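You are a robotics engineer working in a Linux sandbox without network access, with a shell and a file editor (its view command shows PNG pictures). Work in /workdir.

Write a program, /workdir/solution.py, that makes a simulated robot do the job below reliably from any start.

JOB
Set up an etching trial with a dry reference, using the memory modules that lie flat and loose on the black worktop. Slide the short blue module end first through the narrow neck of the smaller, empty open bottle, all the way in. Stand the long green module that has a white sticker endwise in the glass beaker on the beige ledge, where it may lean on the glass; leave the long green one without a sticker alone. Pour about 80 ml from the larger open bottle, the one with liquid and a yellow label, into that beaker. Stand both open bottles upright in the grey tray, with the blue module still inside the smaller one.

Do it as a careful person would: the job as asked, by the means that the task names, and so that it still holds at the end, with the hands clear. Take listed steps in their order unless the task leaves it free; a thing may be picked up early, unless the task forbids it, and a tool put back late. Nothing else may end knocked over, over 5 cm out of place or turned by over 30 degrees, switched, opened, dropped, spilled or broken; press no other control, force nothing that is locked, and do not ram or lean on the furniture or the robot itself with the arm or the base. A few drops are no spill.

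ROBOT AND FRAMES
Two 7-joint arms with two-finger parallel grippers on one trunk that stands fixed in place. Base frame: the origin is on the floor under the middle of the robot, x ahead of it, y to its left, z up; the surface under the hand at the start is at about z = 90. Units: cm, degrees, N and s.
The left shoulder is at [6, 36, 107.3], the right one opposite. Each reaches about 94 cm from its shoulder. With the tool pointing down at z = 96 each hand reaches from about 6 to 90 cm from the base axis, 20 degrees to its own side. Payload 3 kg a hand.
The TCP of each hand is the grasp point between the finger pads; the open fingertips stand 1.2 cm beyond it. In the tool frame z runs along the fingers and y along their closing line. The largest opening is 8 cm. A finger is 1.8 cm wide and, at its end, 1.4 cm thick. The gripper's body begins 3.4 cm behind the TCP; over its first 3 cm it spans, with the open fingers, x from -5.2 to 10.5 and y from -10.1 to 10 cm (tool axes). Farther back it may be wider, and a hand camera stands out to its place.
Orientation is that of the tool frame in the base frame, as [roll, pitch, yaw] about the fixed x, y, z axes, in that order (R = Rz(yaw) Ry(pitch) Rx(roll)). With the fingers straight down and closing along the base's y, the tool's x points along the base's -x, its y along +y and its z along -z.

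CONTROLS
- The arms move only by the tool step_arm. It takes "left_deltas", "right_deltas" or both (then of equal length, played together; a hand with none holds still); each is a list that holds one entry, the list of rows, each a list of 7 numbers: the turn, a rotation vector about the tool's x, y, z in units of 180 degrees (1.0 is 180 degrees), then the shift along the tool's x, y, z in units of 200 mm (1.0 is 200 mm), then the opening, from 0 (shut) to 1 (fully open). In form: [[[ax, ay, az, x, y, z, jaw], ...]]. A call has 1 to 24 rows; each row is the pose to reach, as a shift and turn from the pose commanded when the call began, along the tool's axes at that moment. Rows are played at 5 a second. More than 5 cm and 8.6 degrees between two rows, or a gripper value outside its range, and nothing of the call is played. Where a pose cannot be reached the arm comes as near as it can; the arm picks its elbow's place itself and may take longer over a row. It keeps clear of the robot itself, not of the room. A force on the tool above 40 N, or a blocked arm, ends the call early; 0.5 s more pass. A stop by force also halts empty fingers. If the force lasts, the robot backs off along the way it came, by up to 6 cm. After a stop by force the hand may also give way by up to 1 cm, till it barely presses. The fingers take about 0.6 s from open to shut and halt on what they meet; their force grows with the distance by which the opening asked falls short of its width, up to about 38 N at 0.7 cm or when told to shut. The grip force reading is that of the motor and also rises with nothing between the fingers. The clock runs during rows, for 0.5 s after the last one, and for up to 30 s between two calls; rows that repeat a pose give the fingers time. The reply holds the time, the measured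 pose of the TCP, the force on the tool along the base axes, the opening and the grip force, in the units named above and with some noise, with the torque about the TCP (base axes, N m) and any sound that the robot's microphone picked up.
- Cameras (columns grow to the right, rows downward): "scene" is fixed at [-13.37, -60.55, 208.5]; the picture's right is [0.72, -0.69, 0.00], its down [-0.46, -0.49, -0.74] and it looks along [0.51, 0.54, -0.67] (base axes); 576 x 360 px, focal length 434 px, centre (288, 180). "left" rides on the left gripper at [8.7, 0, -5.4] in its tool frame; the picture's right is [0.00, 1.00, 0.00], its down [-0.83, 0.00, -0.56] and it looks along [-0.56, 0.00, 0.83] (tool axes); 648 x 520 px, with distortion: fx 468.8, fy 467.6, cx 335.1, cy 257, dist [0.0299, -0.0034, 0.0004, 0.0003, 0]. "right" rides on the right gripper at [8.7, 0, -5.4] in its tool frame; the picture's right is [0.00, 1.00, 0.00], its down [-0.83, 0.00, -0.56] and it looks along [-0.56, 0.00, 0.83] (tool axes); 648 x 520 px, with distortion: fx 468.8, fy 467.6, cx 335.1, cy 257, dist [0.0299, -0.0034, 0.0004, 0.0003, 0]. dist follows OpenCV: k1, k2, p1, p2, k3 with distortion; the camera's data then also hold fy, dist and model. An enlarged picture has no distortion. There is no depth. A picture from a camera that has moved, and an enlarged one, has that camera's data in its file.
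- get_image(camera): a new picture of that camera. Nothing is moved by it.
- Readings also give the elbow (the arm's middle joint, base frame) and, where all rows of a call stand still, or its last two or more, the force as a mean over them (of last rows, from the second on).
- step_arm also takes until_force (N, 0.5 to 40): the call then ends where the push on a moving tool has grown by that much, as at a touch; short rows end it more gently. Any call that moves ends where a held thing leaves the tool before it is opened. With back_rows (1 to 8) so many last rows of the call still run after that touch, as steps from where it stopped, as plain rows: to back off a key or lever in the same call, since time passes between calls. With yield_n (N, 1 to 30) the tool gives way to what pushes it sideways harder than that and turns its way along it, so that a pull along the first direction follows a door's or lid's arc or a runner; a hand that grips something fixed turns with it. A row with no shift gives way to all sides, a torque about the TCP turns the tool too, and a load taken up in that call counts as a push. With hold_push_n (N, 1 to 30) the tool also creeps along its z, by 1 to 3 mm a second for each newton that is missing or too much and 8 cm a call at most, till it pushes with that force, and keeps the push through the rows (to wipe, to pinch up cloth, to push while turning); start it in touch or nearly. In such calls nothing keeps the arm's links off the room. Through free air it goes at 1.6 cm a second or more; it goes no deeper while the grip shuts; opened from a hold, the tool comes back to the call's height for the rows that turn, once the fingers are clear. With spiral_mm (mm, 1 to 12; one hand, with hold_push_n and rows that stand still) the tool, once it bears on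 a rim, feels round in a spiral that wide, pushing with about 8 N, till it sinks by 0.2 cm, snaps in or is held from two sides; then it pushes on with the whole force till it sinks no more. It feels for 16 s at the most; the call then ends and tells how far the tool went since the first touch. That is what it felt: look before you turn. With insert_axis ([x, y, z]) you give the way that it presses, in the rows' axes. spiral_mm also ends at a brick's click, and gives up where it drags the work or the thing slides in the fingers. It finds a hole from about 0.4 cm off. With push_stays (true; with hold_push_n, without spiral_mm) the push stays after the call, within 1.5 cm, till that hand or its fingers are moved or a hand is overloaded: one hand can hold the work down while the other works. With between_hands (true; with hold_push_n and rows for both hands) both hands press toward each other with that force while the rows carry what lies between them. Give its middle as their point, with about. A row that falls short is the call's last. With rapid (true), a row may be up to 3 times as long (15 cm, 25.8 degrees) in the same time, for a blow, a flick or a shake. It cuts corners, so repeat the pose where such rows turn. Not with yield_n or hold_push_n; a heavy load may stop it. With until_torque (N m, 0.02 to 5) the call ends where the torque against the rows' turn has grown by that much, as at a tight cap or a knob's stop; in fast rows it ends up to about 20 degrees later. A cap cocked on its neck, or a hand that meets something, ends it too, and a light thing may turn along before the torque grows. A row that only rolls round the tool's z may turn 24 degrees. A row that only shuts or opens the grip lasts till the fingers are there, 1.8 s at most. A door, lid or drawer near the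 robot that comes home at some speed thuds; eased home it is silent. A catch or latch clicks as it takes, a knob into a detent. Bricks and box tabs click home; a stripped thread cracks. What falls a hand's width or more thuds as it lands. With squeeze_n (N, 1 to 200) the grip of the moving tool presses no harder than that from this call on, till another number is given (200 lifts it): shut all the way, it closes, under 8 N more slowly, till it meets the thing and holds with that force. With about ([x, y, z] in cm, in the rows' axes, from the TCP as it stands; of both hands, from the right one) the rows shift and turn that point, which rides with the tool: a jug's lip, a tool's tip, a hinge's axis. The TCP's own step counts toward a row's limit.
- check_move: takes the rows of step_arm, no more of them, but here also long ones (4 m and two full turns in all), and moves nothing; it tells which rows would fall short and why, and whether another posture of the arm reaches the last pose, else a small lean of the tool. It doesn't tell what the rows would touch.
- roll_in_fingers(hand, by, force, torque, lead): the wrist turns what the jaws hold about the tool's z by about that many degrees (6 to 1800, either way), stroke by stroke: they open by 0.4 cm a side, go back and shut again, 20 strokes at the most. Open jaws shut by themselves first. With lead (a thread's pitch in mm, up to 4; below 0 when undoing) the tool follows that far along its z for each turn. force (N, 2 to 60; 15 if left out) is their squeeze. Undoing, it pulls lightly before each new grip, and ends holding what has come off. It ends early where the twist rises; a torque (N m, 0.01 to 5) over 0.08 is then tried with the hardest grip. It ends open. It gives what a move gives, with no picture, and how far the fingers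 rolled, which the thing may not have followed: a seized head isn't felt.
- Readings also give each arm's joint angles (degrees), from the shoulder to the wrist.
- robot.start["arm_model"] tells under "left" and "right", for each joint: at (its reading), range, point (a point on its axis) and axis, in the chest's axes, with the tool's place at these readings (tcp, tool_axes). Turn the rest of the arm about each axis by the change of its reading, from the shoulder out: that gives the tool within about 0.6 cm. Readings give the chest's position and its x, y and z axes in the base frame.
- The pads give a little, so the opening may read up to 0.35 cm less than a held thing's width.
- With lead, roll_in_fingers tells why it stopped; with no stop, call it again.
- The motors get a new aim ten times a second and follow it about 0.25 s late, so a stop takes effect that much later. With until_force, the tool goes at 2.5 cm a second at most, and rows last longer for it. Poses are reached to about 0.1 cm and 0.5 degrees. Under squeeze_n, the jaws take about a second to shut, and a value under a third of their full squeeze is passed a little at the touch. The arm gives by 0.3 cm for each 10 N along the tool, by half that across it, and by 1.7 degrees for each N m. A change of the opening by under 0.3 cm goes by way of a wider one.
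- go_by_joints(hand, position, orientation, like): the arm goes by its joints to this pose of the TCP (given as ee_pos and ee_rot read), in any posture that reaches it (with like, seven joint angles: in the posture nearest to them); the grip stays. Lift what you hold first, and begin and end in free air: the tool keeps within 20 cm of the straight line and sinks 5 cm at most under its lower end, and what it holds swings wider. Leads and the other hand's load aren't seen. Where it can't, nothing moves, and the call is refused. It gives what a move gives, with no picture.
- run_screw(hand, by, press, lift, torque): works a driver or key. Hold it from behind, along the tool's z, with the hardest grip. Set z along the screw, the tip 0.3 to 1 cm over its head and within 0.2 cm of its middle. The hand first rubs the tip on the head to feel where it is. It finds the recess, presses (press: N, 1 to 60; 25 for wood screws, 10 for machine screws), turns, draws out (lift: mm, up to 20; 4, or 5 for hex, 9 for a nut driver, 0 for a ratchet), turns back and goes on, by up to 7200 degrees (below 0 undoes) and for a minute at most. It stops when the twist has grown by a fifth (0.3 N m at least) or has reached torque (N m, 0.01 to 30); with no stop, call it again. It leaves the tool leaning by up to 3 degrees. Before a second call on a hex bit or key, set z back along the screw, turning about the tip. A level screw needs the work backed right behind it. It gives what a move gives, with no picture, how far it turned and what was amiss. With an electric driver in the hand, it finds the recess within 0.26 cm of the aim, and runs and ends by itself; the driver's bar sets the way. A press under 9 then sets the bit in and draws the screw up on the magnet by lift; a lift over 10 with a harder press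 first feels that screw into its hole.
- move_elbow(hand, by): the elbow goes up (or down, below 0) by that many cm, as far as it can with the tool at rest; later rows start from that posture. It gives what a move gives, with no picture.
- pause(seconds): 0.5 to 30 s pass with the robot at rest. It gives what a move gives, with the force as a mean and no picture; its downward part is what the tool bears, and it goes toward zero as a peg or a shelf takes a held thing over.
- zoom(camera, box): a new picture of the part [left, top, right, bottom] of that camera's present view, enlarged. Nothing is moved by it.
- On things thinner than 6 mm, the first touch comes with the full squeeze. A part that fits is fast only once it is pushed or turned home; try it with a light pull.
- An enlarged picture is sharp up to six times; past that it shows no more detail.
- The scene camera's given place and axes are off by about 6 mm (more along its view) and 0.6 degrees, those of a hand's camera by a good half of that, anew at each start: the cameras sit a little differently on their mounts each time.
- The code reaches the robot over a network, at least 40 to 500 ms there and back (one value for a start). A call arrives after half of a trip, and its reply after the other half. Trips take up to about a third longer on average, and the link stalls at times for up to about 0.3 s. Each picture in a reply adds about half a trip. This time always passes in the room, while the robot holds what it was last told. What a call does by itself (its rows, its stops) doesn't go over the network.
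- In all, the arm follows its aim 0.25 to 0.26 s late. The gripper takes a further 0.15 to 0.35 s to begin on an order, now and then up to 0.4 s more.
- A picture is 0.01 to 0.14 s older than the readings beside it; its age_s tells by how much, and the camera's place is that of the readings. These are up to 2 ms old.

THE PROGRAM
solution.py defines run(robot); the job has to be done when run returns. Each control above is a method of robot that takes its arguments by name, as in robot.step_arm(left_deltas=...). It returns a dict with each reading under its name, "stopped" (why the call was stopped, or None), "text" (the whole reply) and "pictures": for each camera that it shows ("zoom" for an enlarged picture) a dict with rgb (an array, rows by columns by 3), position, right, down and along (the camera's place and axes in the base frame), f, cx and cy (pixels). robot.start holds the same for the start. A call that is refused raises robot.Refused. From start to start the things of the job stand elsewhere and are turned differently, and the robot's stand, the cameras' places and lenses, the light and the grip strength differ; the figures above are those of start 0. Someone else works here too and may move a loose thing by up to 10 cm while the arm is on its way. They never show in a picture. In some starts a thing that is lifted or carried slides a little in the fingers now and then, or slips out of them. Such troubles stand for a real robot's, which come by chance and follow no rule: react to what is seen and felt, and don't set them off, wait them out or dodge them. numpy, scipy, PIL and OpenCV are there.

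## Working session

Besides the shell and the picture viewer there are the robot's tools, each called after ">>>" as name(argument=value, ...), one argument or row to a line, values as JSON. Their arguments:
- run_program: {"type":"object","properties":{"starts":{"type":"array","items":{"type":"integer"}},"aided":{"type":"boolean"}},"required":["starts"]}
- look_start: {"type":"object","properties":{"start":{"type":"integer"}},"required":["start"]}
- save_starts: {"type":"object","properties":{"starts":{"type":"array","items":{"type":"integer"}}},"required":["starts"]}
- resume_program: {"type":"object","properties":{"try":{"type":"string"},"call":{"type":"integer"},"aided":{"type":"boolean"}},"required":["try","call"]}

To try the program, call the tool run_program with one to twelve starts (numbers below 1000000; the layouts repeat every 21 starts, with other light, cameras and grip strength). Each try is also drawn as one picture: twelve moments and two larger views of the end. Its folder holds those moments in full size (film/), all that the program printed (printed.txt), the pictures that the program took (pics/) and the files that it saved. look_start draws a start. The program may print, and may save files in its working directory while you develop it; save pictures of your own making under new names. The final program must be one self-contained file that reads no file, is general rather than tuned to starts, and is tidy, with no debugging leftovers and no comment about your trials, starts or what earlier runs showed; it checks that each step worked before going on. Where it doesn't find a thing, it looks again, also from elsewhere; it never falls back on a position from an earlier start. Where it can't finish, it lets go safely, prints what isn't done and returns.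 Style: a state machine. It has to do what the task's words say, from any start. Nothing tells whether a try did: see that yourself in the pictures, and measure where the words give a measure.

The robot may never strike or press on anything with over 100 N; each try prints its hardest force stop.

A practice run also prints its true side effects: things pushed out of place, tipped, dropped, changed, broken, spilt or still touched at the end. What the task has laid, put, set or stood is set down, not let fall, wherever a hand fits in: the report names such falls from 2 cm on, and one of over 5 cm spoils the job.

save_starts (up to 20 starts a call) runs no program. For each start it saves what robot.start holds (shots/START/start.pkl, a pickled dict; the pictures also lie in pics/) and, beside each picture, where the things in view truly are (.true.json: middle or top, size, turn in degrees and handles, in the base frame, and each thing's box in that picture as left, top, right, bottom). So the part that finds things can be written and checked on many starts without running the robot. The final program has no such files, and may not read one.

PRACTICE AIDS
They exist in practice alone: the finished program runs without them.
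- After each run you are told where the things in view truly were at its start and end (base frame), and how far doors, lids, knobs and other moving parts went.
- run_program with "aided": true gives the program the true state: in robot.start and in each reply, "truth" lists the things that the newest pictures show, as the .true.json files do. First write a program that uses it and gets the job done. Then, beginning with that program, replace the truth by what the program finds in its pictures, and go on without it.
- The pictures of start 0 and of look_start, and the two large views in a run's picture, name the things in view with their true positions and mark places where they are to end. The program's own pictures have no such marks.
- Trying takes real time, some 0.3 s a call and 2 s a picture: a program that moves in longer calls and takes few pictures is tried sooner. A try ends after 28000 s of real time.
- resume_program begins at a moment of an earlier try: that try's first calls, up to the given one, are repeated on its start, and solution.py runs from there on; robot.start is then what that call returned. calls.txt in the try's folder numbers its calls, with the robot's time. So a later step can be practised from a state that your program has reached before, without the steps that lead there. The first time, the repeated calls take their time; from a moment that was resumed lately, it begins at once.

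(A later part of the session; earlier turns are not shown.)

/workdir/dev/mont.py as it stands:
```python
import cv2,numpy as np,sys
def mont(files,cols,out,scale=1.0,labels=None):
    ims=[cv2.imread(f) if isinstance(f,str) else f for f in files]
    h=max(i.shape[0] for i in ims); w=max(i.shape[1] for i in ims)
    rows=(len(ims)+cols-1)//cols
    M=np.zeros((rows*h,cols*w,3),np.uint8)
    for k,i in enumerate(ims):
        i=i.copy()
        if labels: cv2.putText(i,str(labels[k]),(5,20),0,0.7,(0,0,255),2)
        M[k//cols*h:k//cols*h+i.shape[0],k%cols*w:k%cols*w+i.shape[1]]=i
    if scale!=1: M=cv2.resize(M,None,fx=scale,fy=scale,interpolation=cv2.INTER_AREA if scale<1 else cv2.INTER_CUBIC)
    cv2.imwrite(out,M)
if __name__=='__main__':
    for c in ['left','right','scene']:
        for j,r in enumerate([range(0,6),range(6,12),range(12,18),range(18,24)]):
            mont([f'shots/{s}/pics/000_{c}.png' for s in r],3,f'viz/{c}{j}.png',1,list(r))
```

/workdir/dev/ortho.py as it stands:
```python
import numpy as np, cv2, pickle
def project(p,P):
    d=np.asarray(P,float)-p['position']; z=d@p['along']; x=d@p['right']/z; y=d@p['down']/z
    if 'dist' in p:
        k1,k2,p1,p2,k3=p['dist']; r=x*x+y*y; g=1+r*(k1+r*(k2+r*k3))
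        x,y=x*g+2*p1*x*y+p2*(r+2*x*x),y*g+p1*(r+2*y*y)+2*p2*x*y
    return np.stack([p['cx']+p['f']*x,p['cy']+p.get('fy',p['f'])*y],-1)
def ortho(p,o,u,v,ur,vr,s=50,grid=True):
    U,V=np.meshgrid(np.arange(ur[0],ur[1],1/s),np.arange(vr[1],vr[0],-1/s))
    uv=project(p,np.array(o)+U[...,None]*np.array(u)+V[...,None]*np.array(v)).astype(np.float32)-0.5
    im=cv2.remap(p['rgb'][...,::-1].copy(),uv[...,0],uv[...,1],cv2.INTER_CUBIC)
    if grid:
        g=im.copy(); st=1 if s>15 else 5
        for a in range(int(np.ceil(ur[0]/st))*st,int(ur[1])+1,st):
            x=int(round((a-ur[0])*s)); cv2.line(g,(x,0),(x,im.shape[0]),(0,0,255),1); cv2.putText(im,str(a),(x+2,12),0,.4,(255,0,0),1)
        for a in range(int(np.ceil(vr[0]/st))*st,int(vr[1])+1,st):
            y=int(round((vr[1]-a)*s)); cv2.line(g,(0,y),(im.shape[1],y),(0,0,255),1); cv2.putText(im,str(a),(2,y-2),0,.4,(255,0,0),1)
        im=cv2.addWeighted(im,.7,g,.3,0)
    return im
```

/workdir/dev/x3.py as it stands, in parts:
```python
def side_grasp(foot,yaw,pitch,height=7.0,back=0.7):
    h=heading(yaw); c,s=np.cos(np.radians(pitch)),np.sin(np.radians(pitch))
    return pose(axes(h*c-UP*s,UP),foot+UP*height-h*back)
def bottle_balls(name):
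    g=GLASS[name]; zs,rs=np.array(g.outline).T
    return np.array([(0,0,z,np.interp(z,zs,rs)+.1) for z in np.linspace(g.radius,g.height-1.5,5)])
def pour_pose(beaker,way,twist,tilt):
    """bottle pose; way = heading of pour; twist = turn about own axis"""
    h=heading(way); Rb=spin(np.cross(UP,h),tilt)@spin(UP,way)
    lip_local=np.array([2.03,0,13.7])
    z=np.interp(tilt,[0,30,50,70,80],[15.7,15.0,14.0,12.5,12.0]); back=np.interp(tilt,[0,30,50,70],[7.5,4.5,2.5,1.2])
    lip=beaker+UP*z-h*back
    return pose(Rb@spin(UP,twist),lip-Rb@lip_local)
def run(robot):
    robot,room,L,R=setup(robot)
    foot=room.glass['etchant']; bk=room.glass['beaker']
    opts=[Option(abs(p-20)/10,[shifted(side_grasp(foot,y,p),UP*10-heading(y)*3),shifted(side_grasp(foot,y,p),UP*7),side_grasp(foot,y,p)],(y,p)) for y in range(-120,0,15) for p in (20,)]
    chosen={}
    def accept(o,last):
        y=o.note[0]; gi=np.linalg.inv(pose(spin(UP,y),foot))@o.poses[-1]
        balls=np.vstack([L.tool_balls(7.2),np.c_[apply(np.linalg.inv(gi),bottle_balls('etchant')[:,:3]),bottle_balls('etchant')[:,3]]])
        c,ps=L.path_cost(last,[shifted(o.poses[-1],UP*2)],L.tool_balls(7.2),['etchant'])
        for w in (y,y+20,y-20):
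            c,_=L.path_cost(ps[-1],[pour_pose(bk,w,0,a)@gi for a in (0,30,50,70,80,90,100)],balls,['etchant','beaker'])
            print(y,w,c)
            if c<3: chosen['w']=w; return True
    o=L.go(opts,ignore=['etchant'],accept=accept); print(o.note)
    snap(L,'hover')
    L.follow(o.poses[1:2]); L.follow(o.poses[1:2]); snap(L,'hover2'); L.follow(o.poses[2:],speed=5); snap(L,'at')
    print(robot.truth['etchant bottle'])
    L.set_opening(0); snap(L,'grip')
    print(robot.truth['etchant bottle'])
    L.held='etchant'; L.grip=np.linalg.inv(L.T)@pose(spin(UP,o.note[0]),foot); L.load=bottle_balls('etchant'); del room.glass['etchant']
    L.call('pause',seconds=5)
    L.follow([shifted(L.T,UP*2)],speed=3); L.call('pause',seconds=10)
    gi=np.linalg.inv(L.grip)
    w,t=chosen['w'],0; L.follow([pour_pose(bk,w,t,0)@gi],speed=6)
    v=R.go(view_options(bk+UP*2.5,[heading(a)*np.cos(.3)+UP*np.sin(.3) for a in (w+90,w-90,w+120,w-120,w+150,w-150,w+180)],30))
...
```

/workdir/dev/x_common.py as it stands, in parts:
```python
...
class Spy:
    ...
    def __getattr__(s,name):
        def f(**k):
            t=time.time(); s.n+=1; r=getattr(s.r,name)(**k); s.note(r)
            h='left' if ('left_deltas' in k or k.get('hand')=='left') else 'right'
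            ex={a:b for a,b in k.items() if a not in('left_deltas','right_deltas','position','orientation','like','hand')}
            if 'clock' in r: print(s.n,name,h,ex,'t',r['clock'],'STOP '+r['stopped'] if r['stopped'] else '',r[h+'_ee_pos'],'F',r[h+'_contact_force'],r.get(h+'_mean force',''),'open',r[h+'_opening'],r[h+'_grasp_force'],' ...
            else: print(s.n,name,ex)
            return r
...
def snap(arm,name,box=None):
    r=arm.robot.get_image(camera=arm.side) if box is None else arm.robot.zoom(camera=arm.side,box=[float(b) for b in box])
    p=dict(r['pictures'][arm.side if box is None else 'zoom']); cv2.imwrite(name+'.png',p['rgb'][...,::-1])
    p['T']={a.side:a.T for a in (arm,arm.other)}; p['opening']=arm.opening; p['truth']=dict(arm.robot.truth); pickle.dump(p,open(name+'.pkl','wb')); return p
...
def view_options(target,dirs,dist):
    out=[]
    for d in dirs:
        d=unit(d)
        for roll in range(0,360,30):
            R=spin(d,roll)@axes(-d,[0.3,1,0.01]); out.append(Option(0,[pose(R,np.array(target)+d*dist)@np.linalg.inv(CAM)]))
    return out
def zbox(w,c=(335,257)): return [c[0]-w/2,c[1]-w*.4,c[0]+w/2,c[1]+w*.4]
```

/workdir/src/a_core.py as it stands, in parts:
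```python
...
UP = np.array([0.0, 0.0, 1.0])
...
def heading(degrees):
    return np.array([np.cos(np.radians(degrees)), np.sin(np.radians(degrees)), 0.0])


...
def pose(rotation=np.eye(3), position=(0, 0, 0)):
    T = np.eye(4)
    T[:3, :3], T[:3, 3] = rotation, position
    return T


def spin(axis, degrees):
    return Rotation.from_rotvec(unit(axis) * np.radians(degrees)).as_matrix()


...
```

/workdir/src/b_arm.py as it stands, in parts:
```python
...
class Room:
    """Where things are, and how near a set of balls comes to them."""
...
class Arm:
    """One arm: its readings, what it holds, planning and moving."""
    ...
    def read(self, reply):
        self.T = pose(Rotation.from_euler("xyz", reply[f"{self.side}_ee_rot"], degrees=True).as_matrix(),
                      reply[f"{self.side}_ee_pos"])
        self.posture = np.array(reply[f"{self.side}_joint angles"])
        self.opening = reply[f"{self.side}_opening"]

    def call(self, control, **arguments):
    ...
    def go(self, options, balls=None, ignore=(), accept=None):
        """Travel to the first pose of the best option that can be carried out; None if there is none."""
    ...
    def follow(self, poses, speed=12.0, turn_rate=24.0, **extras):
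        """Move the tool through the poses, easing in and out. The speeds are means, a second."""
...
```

View /workdir/viz/a.png

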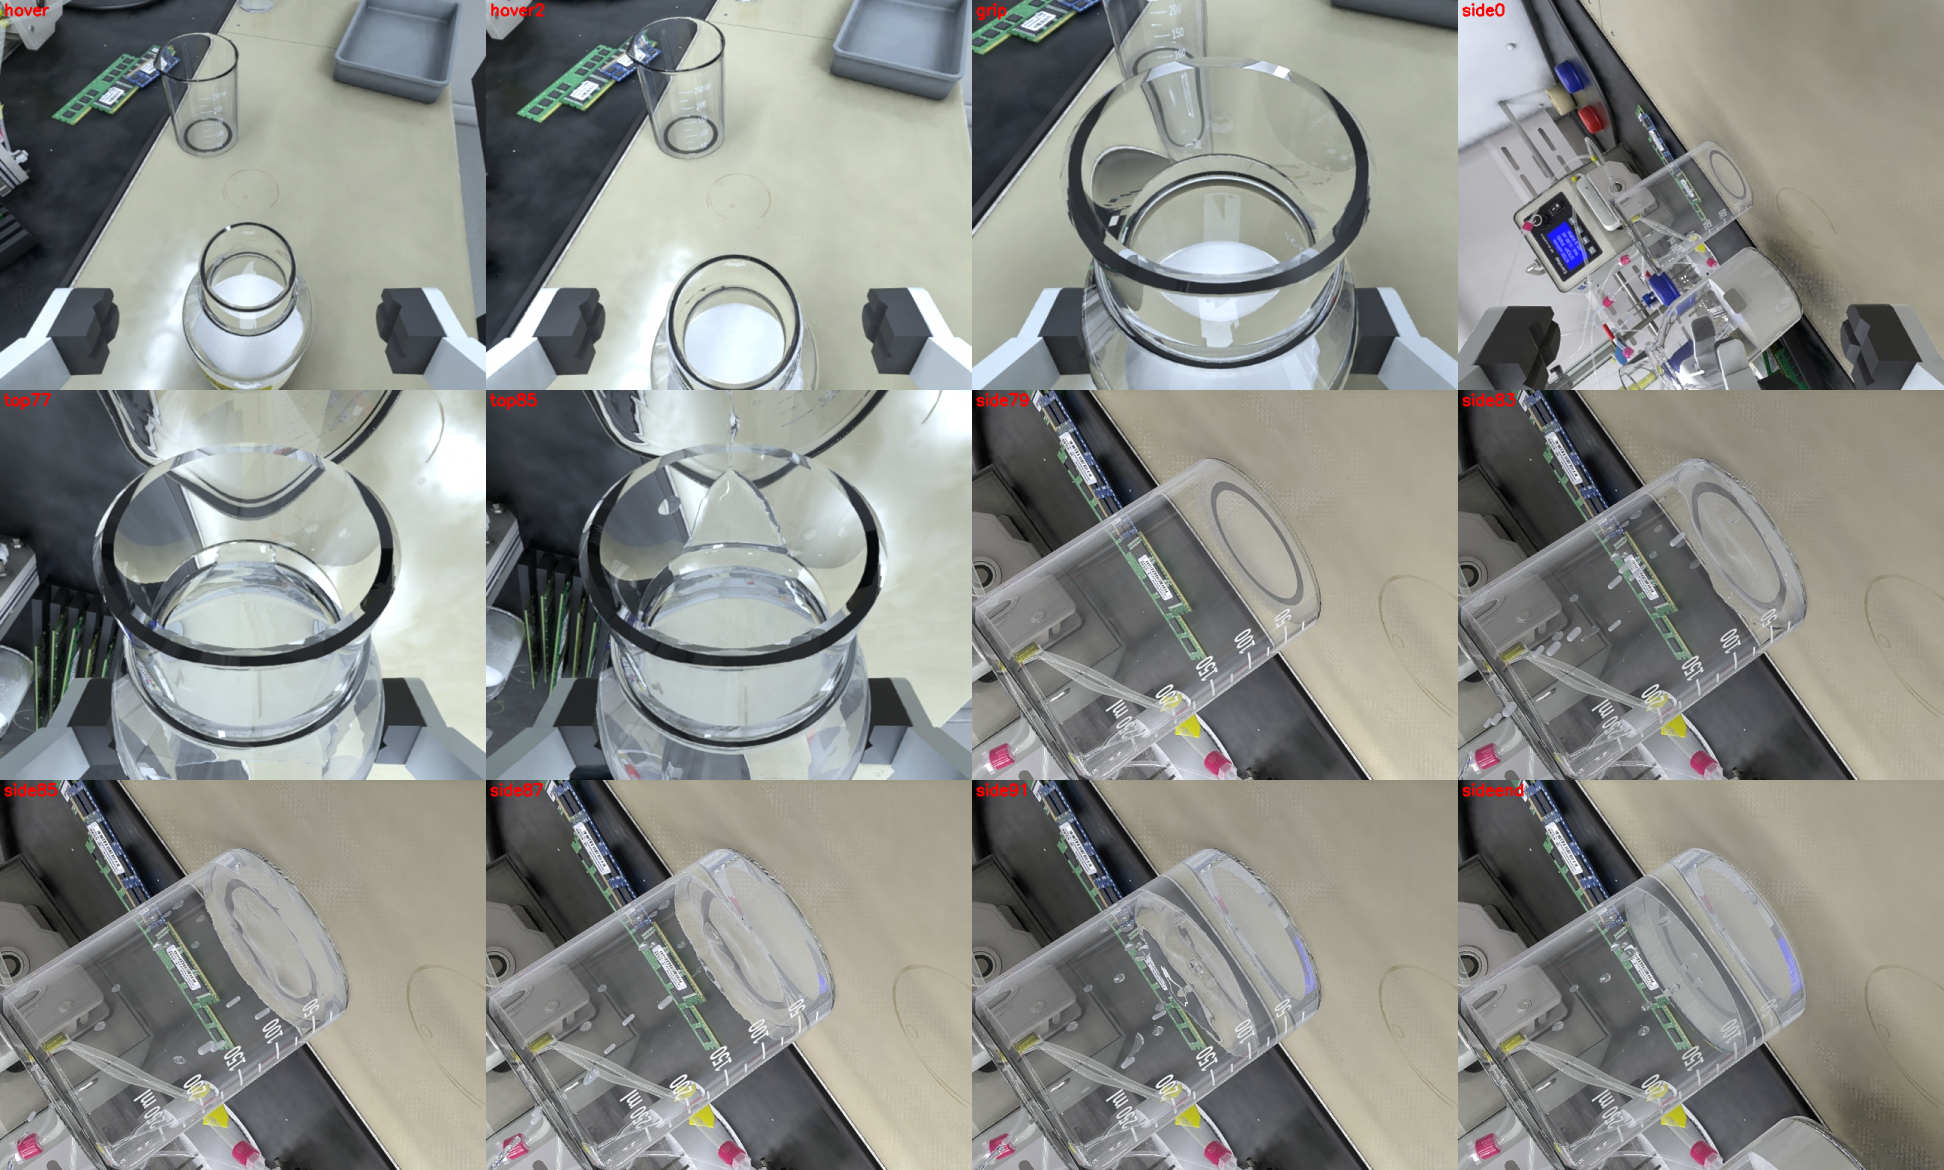

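```bash
cd /workdir; python - <<'EOF'
s=open('dev/x_common.py').read()
s=s.replace("""            if 'clock' in r: print(s.n,name,h,ex,""","""            if name=='pause': print(s.n,name,ex,'t',r['clock'],'L',r['left_mean force'],r['left_moment'],r['left_opening'],'R',r['right_mean force'],r['right_opening'],'real %.1f'%(time.time()-t))
            elif 'clock' in r: print(s.n,name,h,ex,""")
open('dev/x_common.py','w').write(s)
s=open('dev/x3.py').read()
s=s[:s.index('def run(robot)')]+'''
def run(robot):
    robot=Spy(robot); room=Room(); room.corner=np.array([63.2,-43.5]); bk=np.array([58.4,2.9,90]); foot=np.array([48.7,22.3,90])
    L,R=Arm(robot,'left',room),Arm(robot,'right',room); L.other,R.other=R,L; L.asked_opening=0
    gi=np.linalg.inv(pose(spin(UP,-75),foot))@side_grasp(foot,-75,20); w,t=-95,0
    for k in range(3): r=L.call('pause',seconds=30)
    print(r['text'])
    for a in (78,80,82,84,86,88):
        L.follow([pour_pose(bk,w,t,a)@gi],turn_rate=3); B=L.T@np.linalg.inv(gi); print('TILT',a,np.degrees(np.arccos(B[2,2])),robot.truth['etchant bottle']['tilt'] if 'etchant bottle' in robot.truth else '')
        for s in (5,5,10,30): L.call('pause',seconds=s)
        snap(R,f'side{a}',zbox(200))
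    L.follow([pour_pose(bk,w,t,a)@gi for a in (80,70,50,30,0)])
    for k in range(2): L.call('pause',seconds=30)
    room.glass['beaker']=bk; L.held='etchant'; L.grip=np.linalg.inv(gi); L.load=bottle_balls('etchant')
    snap(R,'sideend',zbox(200))
    R.go(view_options(bk+UP*2.5,[heading(a)*np.cos(.15)+UP*np.sin(.15) for a in range(-150,-90,10)],26)); snap(R,'level',zbox(200))
'''
open('dev/x4.py','w').write(s)
EOF
cat src/a_core.py src/b_arm.py dev/x_common.py dev/x4.py > solution.py; sed -n 18,22p runs/009_start0/calls.txt
```

```text
18 41.3 s step_arm
19 42.3 s step_arm
20 44.9 s pause
21 44.9 s zoom
22 47.0 s step_arm
```

>>> resume_program(
  try="runs/009_start0",
  call=20,
  aided=true,
)

```text
start 0: the program ran to its end; ended at 531 s after 45 calls; force stops 0; side effects: etchant bottle is still touched; picture: runs/010_start0/film.png
truly, at the start (base frame, cm): laptop memory module middle [68.6, -5.7, 90.5], turned 72.0 degrees; sample bottle top [60.2, -25.4, 90.4], turned -2.0 degrees; column stand middle [98.9, 21.9, 118.0], turned -90.0 degrees; memory module middle [70.1, -4.0, 90.2], turned -99.0 degrees; beaker top [58.4, 2.9, 90.4], turned -142.0 degrees; etchant bottle middle [48.7, 22.3, 96.8], turned 178.0 degrees; lab beaker middle [58.5, 3.0, 94.7], turned -142.0 degrees; laptop tray middle [39.4, -18.2, 91.6], turned 82.0 degrees; sample bottle middle [60.2, -25.4, 94.7], turned -2.0 degrees; pump plug middle [55.7, -47.7, 107.0], turned -90.0 degrees; thick silicone tubing middle [82.7, 7.4, 108.7]; luer collar middle [81.8, 6.0, 105.6], turned -84.0 degrees; luer socket middle [81.3, 5.8, 104.8], turned -84.0 degrees; bluish PTFE tubing middle [82.9, 16.7, 105.7]; white vent plug middle [80.8, 19.8, 103.4],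 turned -90.0 degrees; luer socket middle [84.5, 14.4, 107.0], turned -145.0 degrees
truly, at the end (base frame, cm): laptop memory module middle [68.6, -5.7, 90.5], turned 72.0 degrees; sample bottle top [60.2, -25.4, 90.4], turned -2.0 degrees; column stand middle [98.9, 21.9, 118.0], turned -90.0 degrees; memory module middle [70.1, -4.0, 90.2], turned -99.0 degrees; beaker top [58.4, 2.9, 90.4], turned -142.0 degrees; etchant bottle middle [59.2, 12.1, 98.8], turned 162.0 degrees; lab beaker middle [58.5, 3.0, 94.7], turned -142.0 degrees; laptop tray middle [39.4, -18.2, 91.6], turned 82.0 degrees; sample bottle middle [60.2, -25.4, 94.7], turned -2.0 degrees; flow cell middle [76.8, 12.2, 94.3], turned -112.0 degrees; memory module middle [73.8, 24.1, 93.3], turned -116.0 degrees; thin PTFE tubing middle [78.2, 7.3, 97.2]; memory module middle [74.9, 23.7, 92.0], turned -116.0 degrees; memory module middle [73.5, 26.0, 91.9], turned -116.0 degrees; memory module middle [72.9, 27.2, 91.9], turned -116.0 degrees; slotted board rack middle [74.4, 25.3, 91.5], turned -116.0 degrees
seconds': 5} t 307.6 L [-0.08, -0.02, -3.25] [-0.08, 0.0, -0.01] 7.01 R [0.05, 0.04, 0.01] 7.99 real 80.4
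24 pause {'seconds': 5} t 313.1 L [0.05, -0.03, -3.19] [-0.05, 0.04, -0.03] 7.01 R [-0.07, -0.07, 0.04] 7.99 real 14.4
25 pause {'seconds': 10} t 323.7 L [0.03, -0.04, -3.18] [-0.04, 0.0, -0.03] 7.01 R [0.05, -0.01, -0.04] 7.99 real 23.1
26 pause {'seconds': 30} t 354.3 L [-0.01, -0.07, -3.18] [-0.02, 0.03, -0.02] 7.01 R [0.03, 0.03, -0.05] 7.99 real 55.3
27 zoom {'camera': 'right', 'box': [235.0, 177.0, 435.0, 337.0]}
28 step_arm left {} t 356.1  [59.15, 10.93, 104.26] F [0.2, -0.2, -3.2]  open 7.01 36.4 q [89, 26, -67, 107, 10, 68, 104] 
TILT 86 85.90002877862815 86
29 pause {'seconds': 5} t 361.7 L [0.02, 0.1, -3.06] [-0.01, 0.01, 0.01] 7.01 R [-0.05, 0.11, -0.04] 7.99 real 76.3
30 pause {'seconds': 5} t 367.2 L [0.11, 0.06, -2.94] [-0.04, -0.02, 0.03] 7.01 R [-0.02, 0.0, -0.03] 7.99 real 8.8
31 pause {'seconds': 10} t 377.8 L [-0.05, -0.1, -3.03] [-0.07, 0.0, -0.01] 7.01 R [0.05, -0.03, -0.01] 7.99 real 17.1
32 pause {'seconds': 30} t 408.3 L [0.0, -0.04, -2.99] [-0.03, 0.03, -0.03] 7.01 R [0.01, 0.0, 0.02] 7.99 real 54.6
33 zoom {'camera': 'right', 'box': [235.0, 177.0, 435.0, 337.0]}
34 step_arm left {} t 410.0  [59.11, 10.92, 104.48] F [0.1, -0.8, -3.5]  open 7.01 36.1 q [89, 27, -68, 106, 8, 69, 104] 
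TILT 88 88.2000283676998 88
35 pause {'seconds': 5} t 415.6 L [-0.16, -0.03, -2.66] [-0.04, 0.01, 0.01] 7.01 R [-0.08, 0.07, -0.06] 7.99 real 46.9
36 pause {'seconds': 5} t 421.2 L [-0.1, 0.13, -2.87] [-0.05, 0.02, 0.02] 7.01 R [0.05, 0.0, -0.05] 7.99 real 8.8
37 pause {'seconds': 10} t 431.7 L [0.08, -0.06, -2.89] [-0.04, -0.02, -0.02] 7.01 R [0.0, 0.06, -0.04] 7.99 real 21.8
38 pause {'seconds': 30} t 462.3 L [0.0, -0.05, -2.83] [-0.06, 0.0, 0.01] 7.01 R [0.0, 0.02, -0.01] 7.99 real 63.0
39 zoom {'camera': 'right', 'box': [235.0, 177.0, 435.0, 337.0]}
40 step_arm left {} t 467.0  [59.21, 12.99, 98.93] F [-0.4, 0.8, -2.8]  open 7.01 35.8 q [47, 23, -45, 121, 88, 88, 42] 
41 pause {'seconds': 30} t 497.6 L [0.01, -0.05, -2.85] [0.02, 0.05, 0.0] 7.01 R [-0.01, -0.03, 0.0] 7.99 real 52.0
42 pause {'seconds': 30} t 528.1 L [-0.01, 0.0, -2.84] [0.0, 0.0, 0.02] 7.01 R [0.03, 0.02, 0.03] 7.99 real 53.9
43 zoom {'camera': 'right', 'box': [235.0, 177.0, 435.0, 337.0]}
44 go_by_joints right {} t 531.3  [44.15, -5.2, 97.79] F [0.6, -0.1, -0.1]  open 7.99 0.1 q [32, -8, 10, 150, -123, 30, 88] 
45 zoom {'camera': 'right', 'box': [235.0, 177.0, 435.0, 337.0]}
```

```bash
cd /workdir; R=$(ls -d runs/* | tail -1); cut -c1-220 $R/printed.txt; python -c "
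import sys; sys.path.insert(0,'dev')
from mont import mont
R='$R/'
n=['side82','side84','side86','side88','sideend','level']
mont([R+x+'.png' for x in n],3,'viz/a.png',1,n)"
```

```text
1 pause {'seconds': 30} t 75.4 L [0.01, 0.06, -3.37] [-0.03, 0.03, 0.03] 7.01 R [-0.04, -0.05, 0.05] 7.99 real 57.0
2 pause {'seconds': 30} t 105.9 L [0.01, 0.0, -3.37] [-0.06, -0.01, 0.02] 7.01 R [0.04, 0.01, 0.0] 7.99 real 67.5
3 pause {'seconds': 30} t 136.5 L [-0.04, 0.03, -3.34] [-0.04, -0.04, 0.01] 7.01 R [-0.03, 0.0, -0.03] 7.99 real 61.9
clock: 136.5
left_ee_pos: [59.2, 11.5, 102.87]
left_ee_rot: [179.9, 0.2, -95.3]
left_contact_force: [-0.4, -0.7, -2.9]
left_mean force: [-0.04, 0.03, -3.34]
left_moment: [-0.04, -0.04, 0.01]
left_opening: 7.01
left_grasp_force: 36.1
left_joint angles: [84.9, 19.1, -64.8, 113.1, 19.8, 60.2, 95.9]
left_elbow: [14.77, 22.76, 136.05]
right_ee_pos: [39.8, 8.08, 100.85]
right_ee_rot: [-124.4, 16.1, -139.6]
right_contact_force: [-0.1, -1.0, 0.1]
right_mean force: [-0.03, 0.0, -0.03]
right_moment: [0.0, -0.02, 0.0]
right_opening: 7.99
right_grasp_force: 0.1
right_joint angles: [47.2, 17.5, 23.6, 113.3, -59.1, 85.8, 64.1]
right_elbow: [14.95, -21.44, 135.3]
chest position: [0.01, -0.01, 107.3]
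chest axes: [[1.0, 0.0, -0.0001], [0.0, 1.0, 0.0], [0.0001, 0.0, 1.0]]
4 step_arm left {} t 140.1  [59.18, 11.21, 103.41] F [0.5, -1.1, -2.9]  open 7.01 36.1 q [87, 23, -66, 110, 14, 64, 101] 
TILT 78 78.10012079230404 78
5 pause {'seconds': 5} t 145.7 L [0.17, -0.15, -3.4] [-0.07, 0.02, 0.01] 7.01 R [-0.02, -0.03, 0.04] 7.99 real 13.9
6 pause {'seconds': 5} t 151.2 L [0.03, 0.07, -3.48] [-0.08, 0.02, 0.01] 7.01 R [0.0, -0.16, 0.08] 7.99 real 14.1
7 pause {'seconds': 10} t 161.8 L [0.04, 0.01, -3.26] [-0.06, -0.02, -0.01] 7.01 R [-0.02, 0.02, -0.06] 7.99 real 22.9
8 pause {'seconds': 30} t 192.3 L [0.0, -0.01, -3.41] [-0.07, 0.02, -0.01] 7.01 R [0.01, -0.01, -0.02] 7.99 real 66.8
9 zoom {'camera': 'right', 'box': [235.0, 177.0, 435.0, 337.0]}
10 step_arm left {} t 194.1  [59.08, 11.1, 103.5] F [-0.5, 0.3, -2.4]  open 7.01 36.0 q [88, 23, -67, 110, 13, 64, 102] 
TILT 80 80.00000000000001 80
11 pause {'seconds': 5} t 199.6 L [0.03, -0.01, -3.33] [-0.03, 0.01, -0.01] 7.01 R [0.05, 0.05, 0.02] 7.99 real 13.6
12 pause {'seconds': 5} t 205.2 L [-0.06, -0.07, -3.38] [-0.02, 0.04, 0.02] 7.01 R [0.12, -0.07, 0.04] 7.99 real 11.9
13 pause {'seconds': 10} t 215.7 L [-0.02, -0.06, -3.4] [-0.03, 0.01, 0.01] 7.01 R [0.07, -0.07, 0.06] 7.99 real 23.9
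14 pause {'seconds': 30} t 246.3 L [0.01, -0.01, -3.35] [-0.06, 0.01, -0.02] 7.01 R [0.04, 0.04, 0.01] 7.99 real 60.0
15 zoom {'camera': 'right', 'box': [235.0, 177.0, 435.0, 337.0]}
16 step_arm left {} t 248.0  [59.15, 11.14, 103.79] F [-1.3, 0.1, -3.0]  open 7.01 36.2 q [88, 24, -67, 109, 12, 66, 102] 
TILT 82 81.9 82
17 pause {'seconds': 5} t 253.5 L [0.06, -0.05, -3.37] [-0.08, -0.05, 0.01] 7.01 R [0.08, -0.09, -0.02] 7.99 real 20.7
18 pause {'seconds': 5} t 259.1 L [0.05, 0.07, -3.3] [-0.04, -0.05, 0.02] 7.01 R [-0.05, -0.05, -0.1] 7.99 real 12.0
19 pause {'seconds': 10} t 269.7 L [-0.09, 0.01, -3.43] [-0.05, 0.0, 0.01] 7.01 R [-0.01, 0.08, 0.01] 7.99 real 22.2
20 pause {'seconds': 30} t 300.3 L [-0.05, 0.0, -3.35] [-0.06, 0.01, 0.01] 7.01 R [-0.02, -0.01, 0.05] 7.99 real 65.0
21 zoom {'camera': 'right', 'box': [235.0, 177.0, 435.0, 337.0]}
22 step_arm left {} t 302.0  [59.09, 11.01, 104.07] F [-0.4, 0.0, -3.4]  open 7.01 35.9 q [89, 25, -67, 108, 10, 66, 103] 
TILT 84 84.10011640714606 84
23 pause {'seconds': 5} t 307.6 L [-0.08, -0.02, -3.25] [-0.08, 0.0, -0.01] 7.01 R [0.05, 0.04, 0.01] 7.99 real 80.4
24 pause {'seconds': 5} t 313.1 L [0.05, -0.03, -3.19] [-0.05, 0.04, -0.03] 7.01 R [-0.07, -0.07, 0.04] 7.99 real 14.4
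25 pause {'seconds': 10} t 323.7 L [0.03, -0.04, -3.18] [-0.04, 0.0, -0.03] 7.01 R [0.05, -0.01, -0.04] 7.99 real 23.1
26 pause {'seconds': 30} t 354.3 L [-0.01, -0.07, -3.18] [-0.02, 0.03, -0.02] 7.01 R [0.03, 0.03, -0.05] 7.99 real 55.3
27 zoom {'camera': 'right', 'box': [235.0, 177.0, 435.0, 337.0]}
28 step_arm left {} t 356.1  [59.15, 10.93, 104.26] F [0.2, -0.2, -3.2]  open 7.01 36.4 q [89, 26, -67, 107, 10, 68, 104] 
TILT 86 85.90002877862815 86
29 pause {'seconds': 5} t 361.7 L [0.02, 0.1, -3.06] [-0.01, 0.01, 0.01] 7.01 R [-0.05, 0.11, -0.04] 7.99 real 76.3
30 pause {'seconds': 5} t 367.2 L [0.11, 0.06, -2.94] [-0.04, -0.02, 0.03] 7.01 R [-0.02, 0.0, -0.03] 7.99 real 8.8
31 pause {'seconds': 10} t 377.8 L [-0.05, -0.1, -3.03] [-0.07, 0.0, -0.01] 7.01 R [0.05, -0.03, -0.01] 7.99 real 17.1
32 pause {'seconds': 30} t 408.3 L [0.0, -0.04, -2.99] [-0.03, 0.03, -0.03] 7.01 R [0.01, 0.0, 0.02] 7.99 real 54.6
33 zoom {'camera': 'right', 'box': [235.0, 177.0, 435.0, 337.0]}
34 step_arm left {} t 410.0  [59.11, 10.92, 104.48] F [0.1, -0.8, -3.5]  open 7.01 36.1 q [89, 27, -68, 106, 8, 69, 104] 
TILT 88 88.2000283676998 88
35 pause {'seconds': 5} t 415.6 L [-0.16, -0.03, -2.66] [-0.04, 0.01, 0.01] 7.01 R [-0.08, 0.07, -0.06] 7.99 real 46.9
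36 pause {'seconds': 5} t 421.2 L [-0.1, 0.13, -2.87] [-0.05, 0.02, 0.02] 7.01 R [0.05, 0.0, -0.05] 7.99 real 8.8
37 pause {'seconds': 10} t 431.7 L [0.08, -0.06, -2.89] [-0.04, -0.02, -0.02] 7.01 R [0.0, 0.06, -0.04] 7.99 real 21.8
38 pause {'seconds': 30} t 462.3 L [0.0, -0.05, -2.83] [-0.06, 0.0, 0.01] 7.01 R [0.0, 0.02, -0.01] 7.99 real 63.0
39 zoom {'camera': 'right', 'box': [235.0, 177.0, 435.0, 337.0]}
40 step_arm left {} t 467.0  [59.21, 12.99, 98.93] F [-0.4, 0.8, -2.8]  open 7.01 35.8 q [47, 23, -45, 121, 88, 88, 42] 
41 pause {'seconds': 30} t 497.6 L [0.01, -0.05, -2.85] [0.02, 0.05, 0.0] 7.01 R [-0.01, -0.03, 0.0] 7.99 real 52.0
42 pause {'seconds': 30} t 528.1 L [-0.01, 0.0, -2.84] [0.0, 0.0, 0.02] 7.01 R [0.03, 0.02, 0.03] 7.99 real 53.9
43 zoom {'camera': 'right', 'box': [235.0, 177.0, 435.0, 337.0]}
44 go_by_joints right {} t 531.3  [44.15, -5.2, 97.79] F [0.6, -0.1, -0.1]  open 7.99 0.1 q [32, -8, 10, 150, -123, 30, 88] 
45 zoom {'camera': 'right', 'box': [235.0, 177.0, 435.0, 337.0]}
```

View /workdir/viz/a.png

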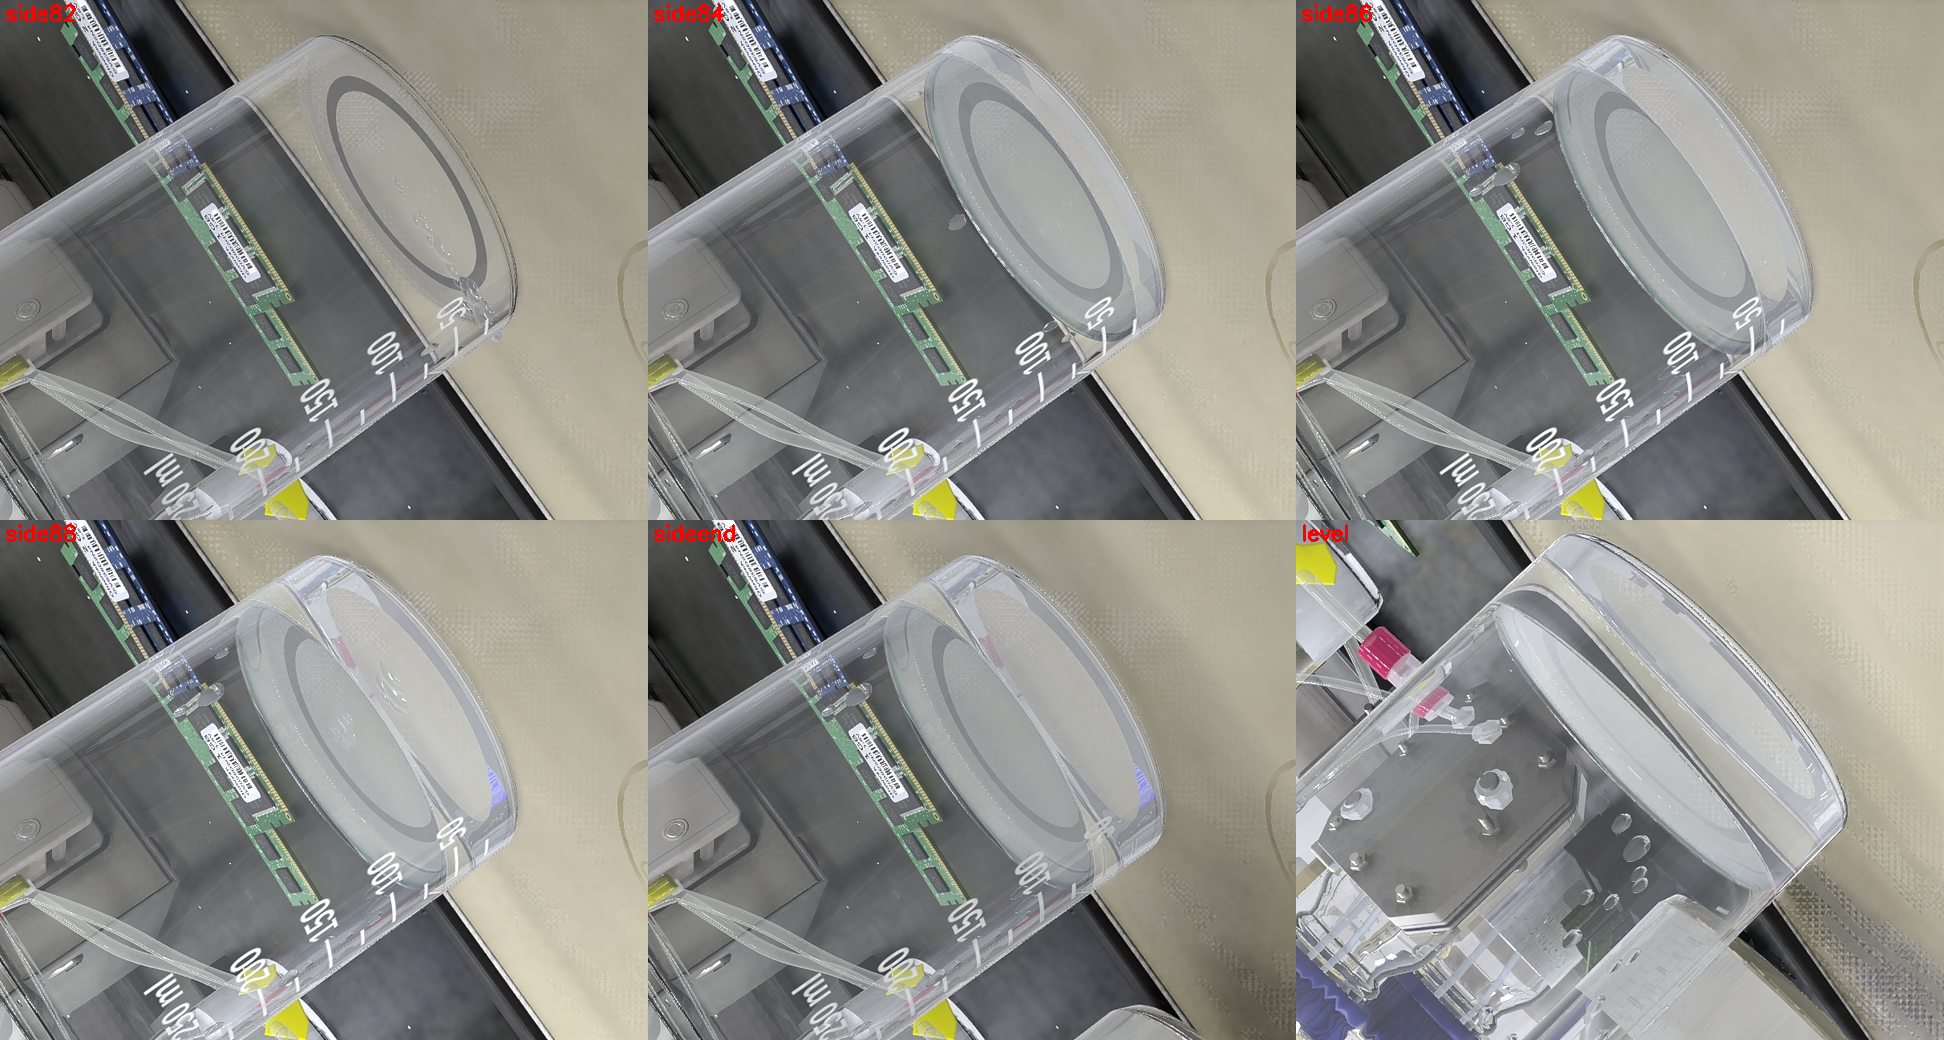

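```bash
cd /workdir; cat > dev/level.py <<'EOF'
import sys,pickle,numpy as np,cv2; sys.path.insert(0,'/workdir/dev')
from ortho import project
def unwrap(p,bk,r=3.35,s=80,span=80):
    d=p['position']-bk; a0=np.arctan2(d[1],d[0])
    A,Z=np.meshgrid(a0+np.radians(np.linspace(-span,span,500)),np.arange(6,-.3,-1/s))
    P=bk+np.stack([r*np.cos(A),r*np.sin(A),Z],-1); uv=project(p,P).astype(np.float32)-.5
    im=cv2.remap(p['rgb'][...,::-1].copy(),uv[...,0],uv[...,1],cv2.INTER_CUBIC)
    for z in np.arange(0,6,.5):
        y=int(round((6-z)*s)); cv2.line(im,(0,y),(25,y),(0,0,255),1); cv2.line(im,(245,y),(255,y),(0,0,255),1); cv2.putText(im,str(z),(2,y-2),0,.4,(255,0,0),1)
    return im
if __name__=='__main__':
    from mont import mont
    bk=np.array([58.4,2.9,90])
    mont([unwrap(pickle.load(open(f'/workdir/runs/{n}.pkl','rb')),bk) for n in ['009_start0/side77','009_start0/sideend','010_start0/sideend','010_start0/level']],4,'/workdir/viz/a.png')
EOF
python dev/level.py
```

```text
(no output)
```

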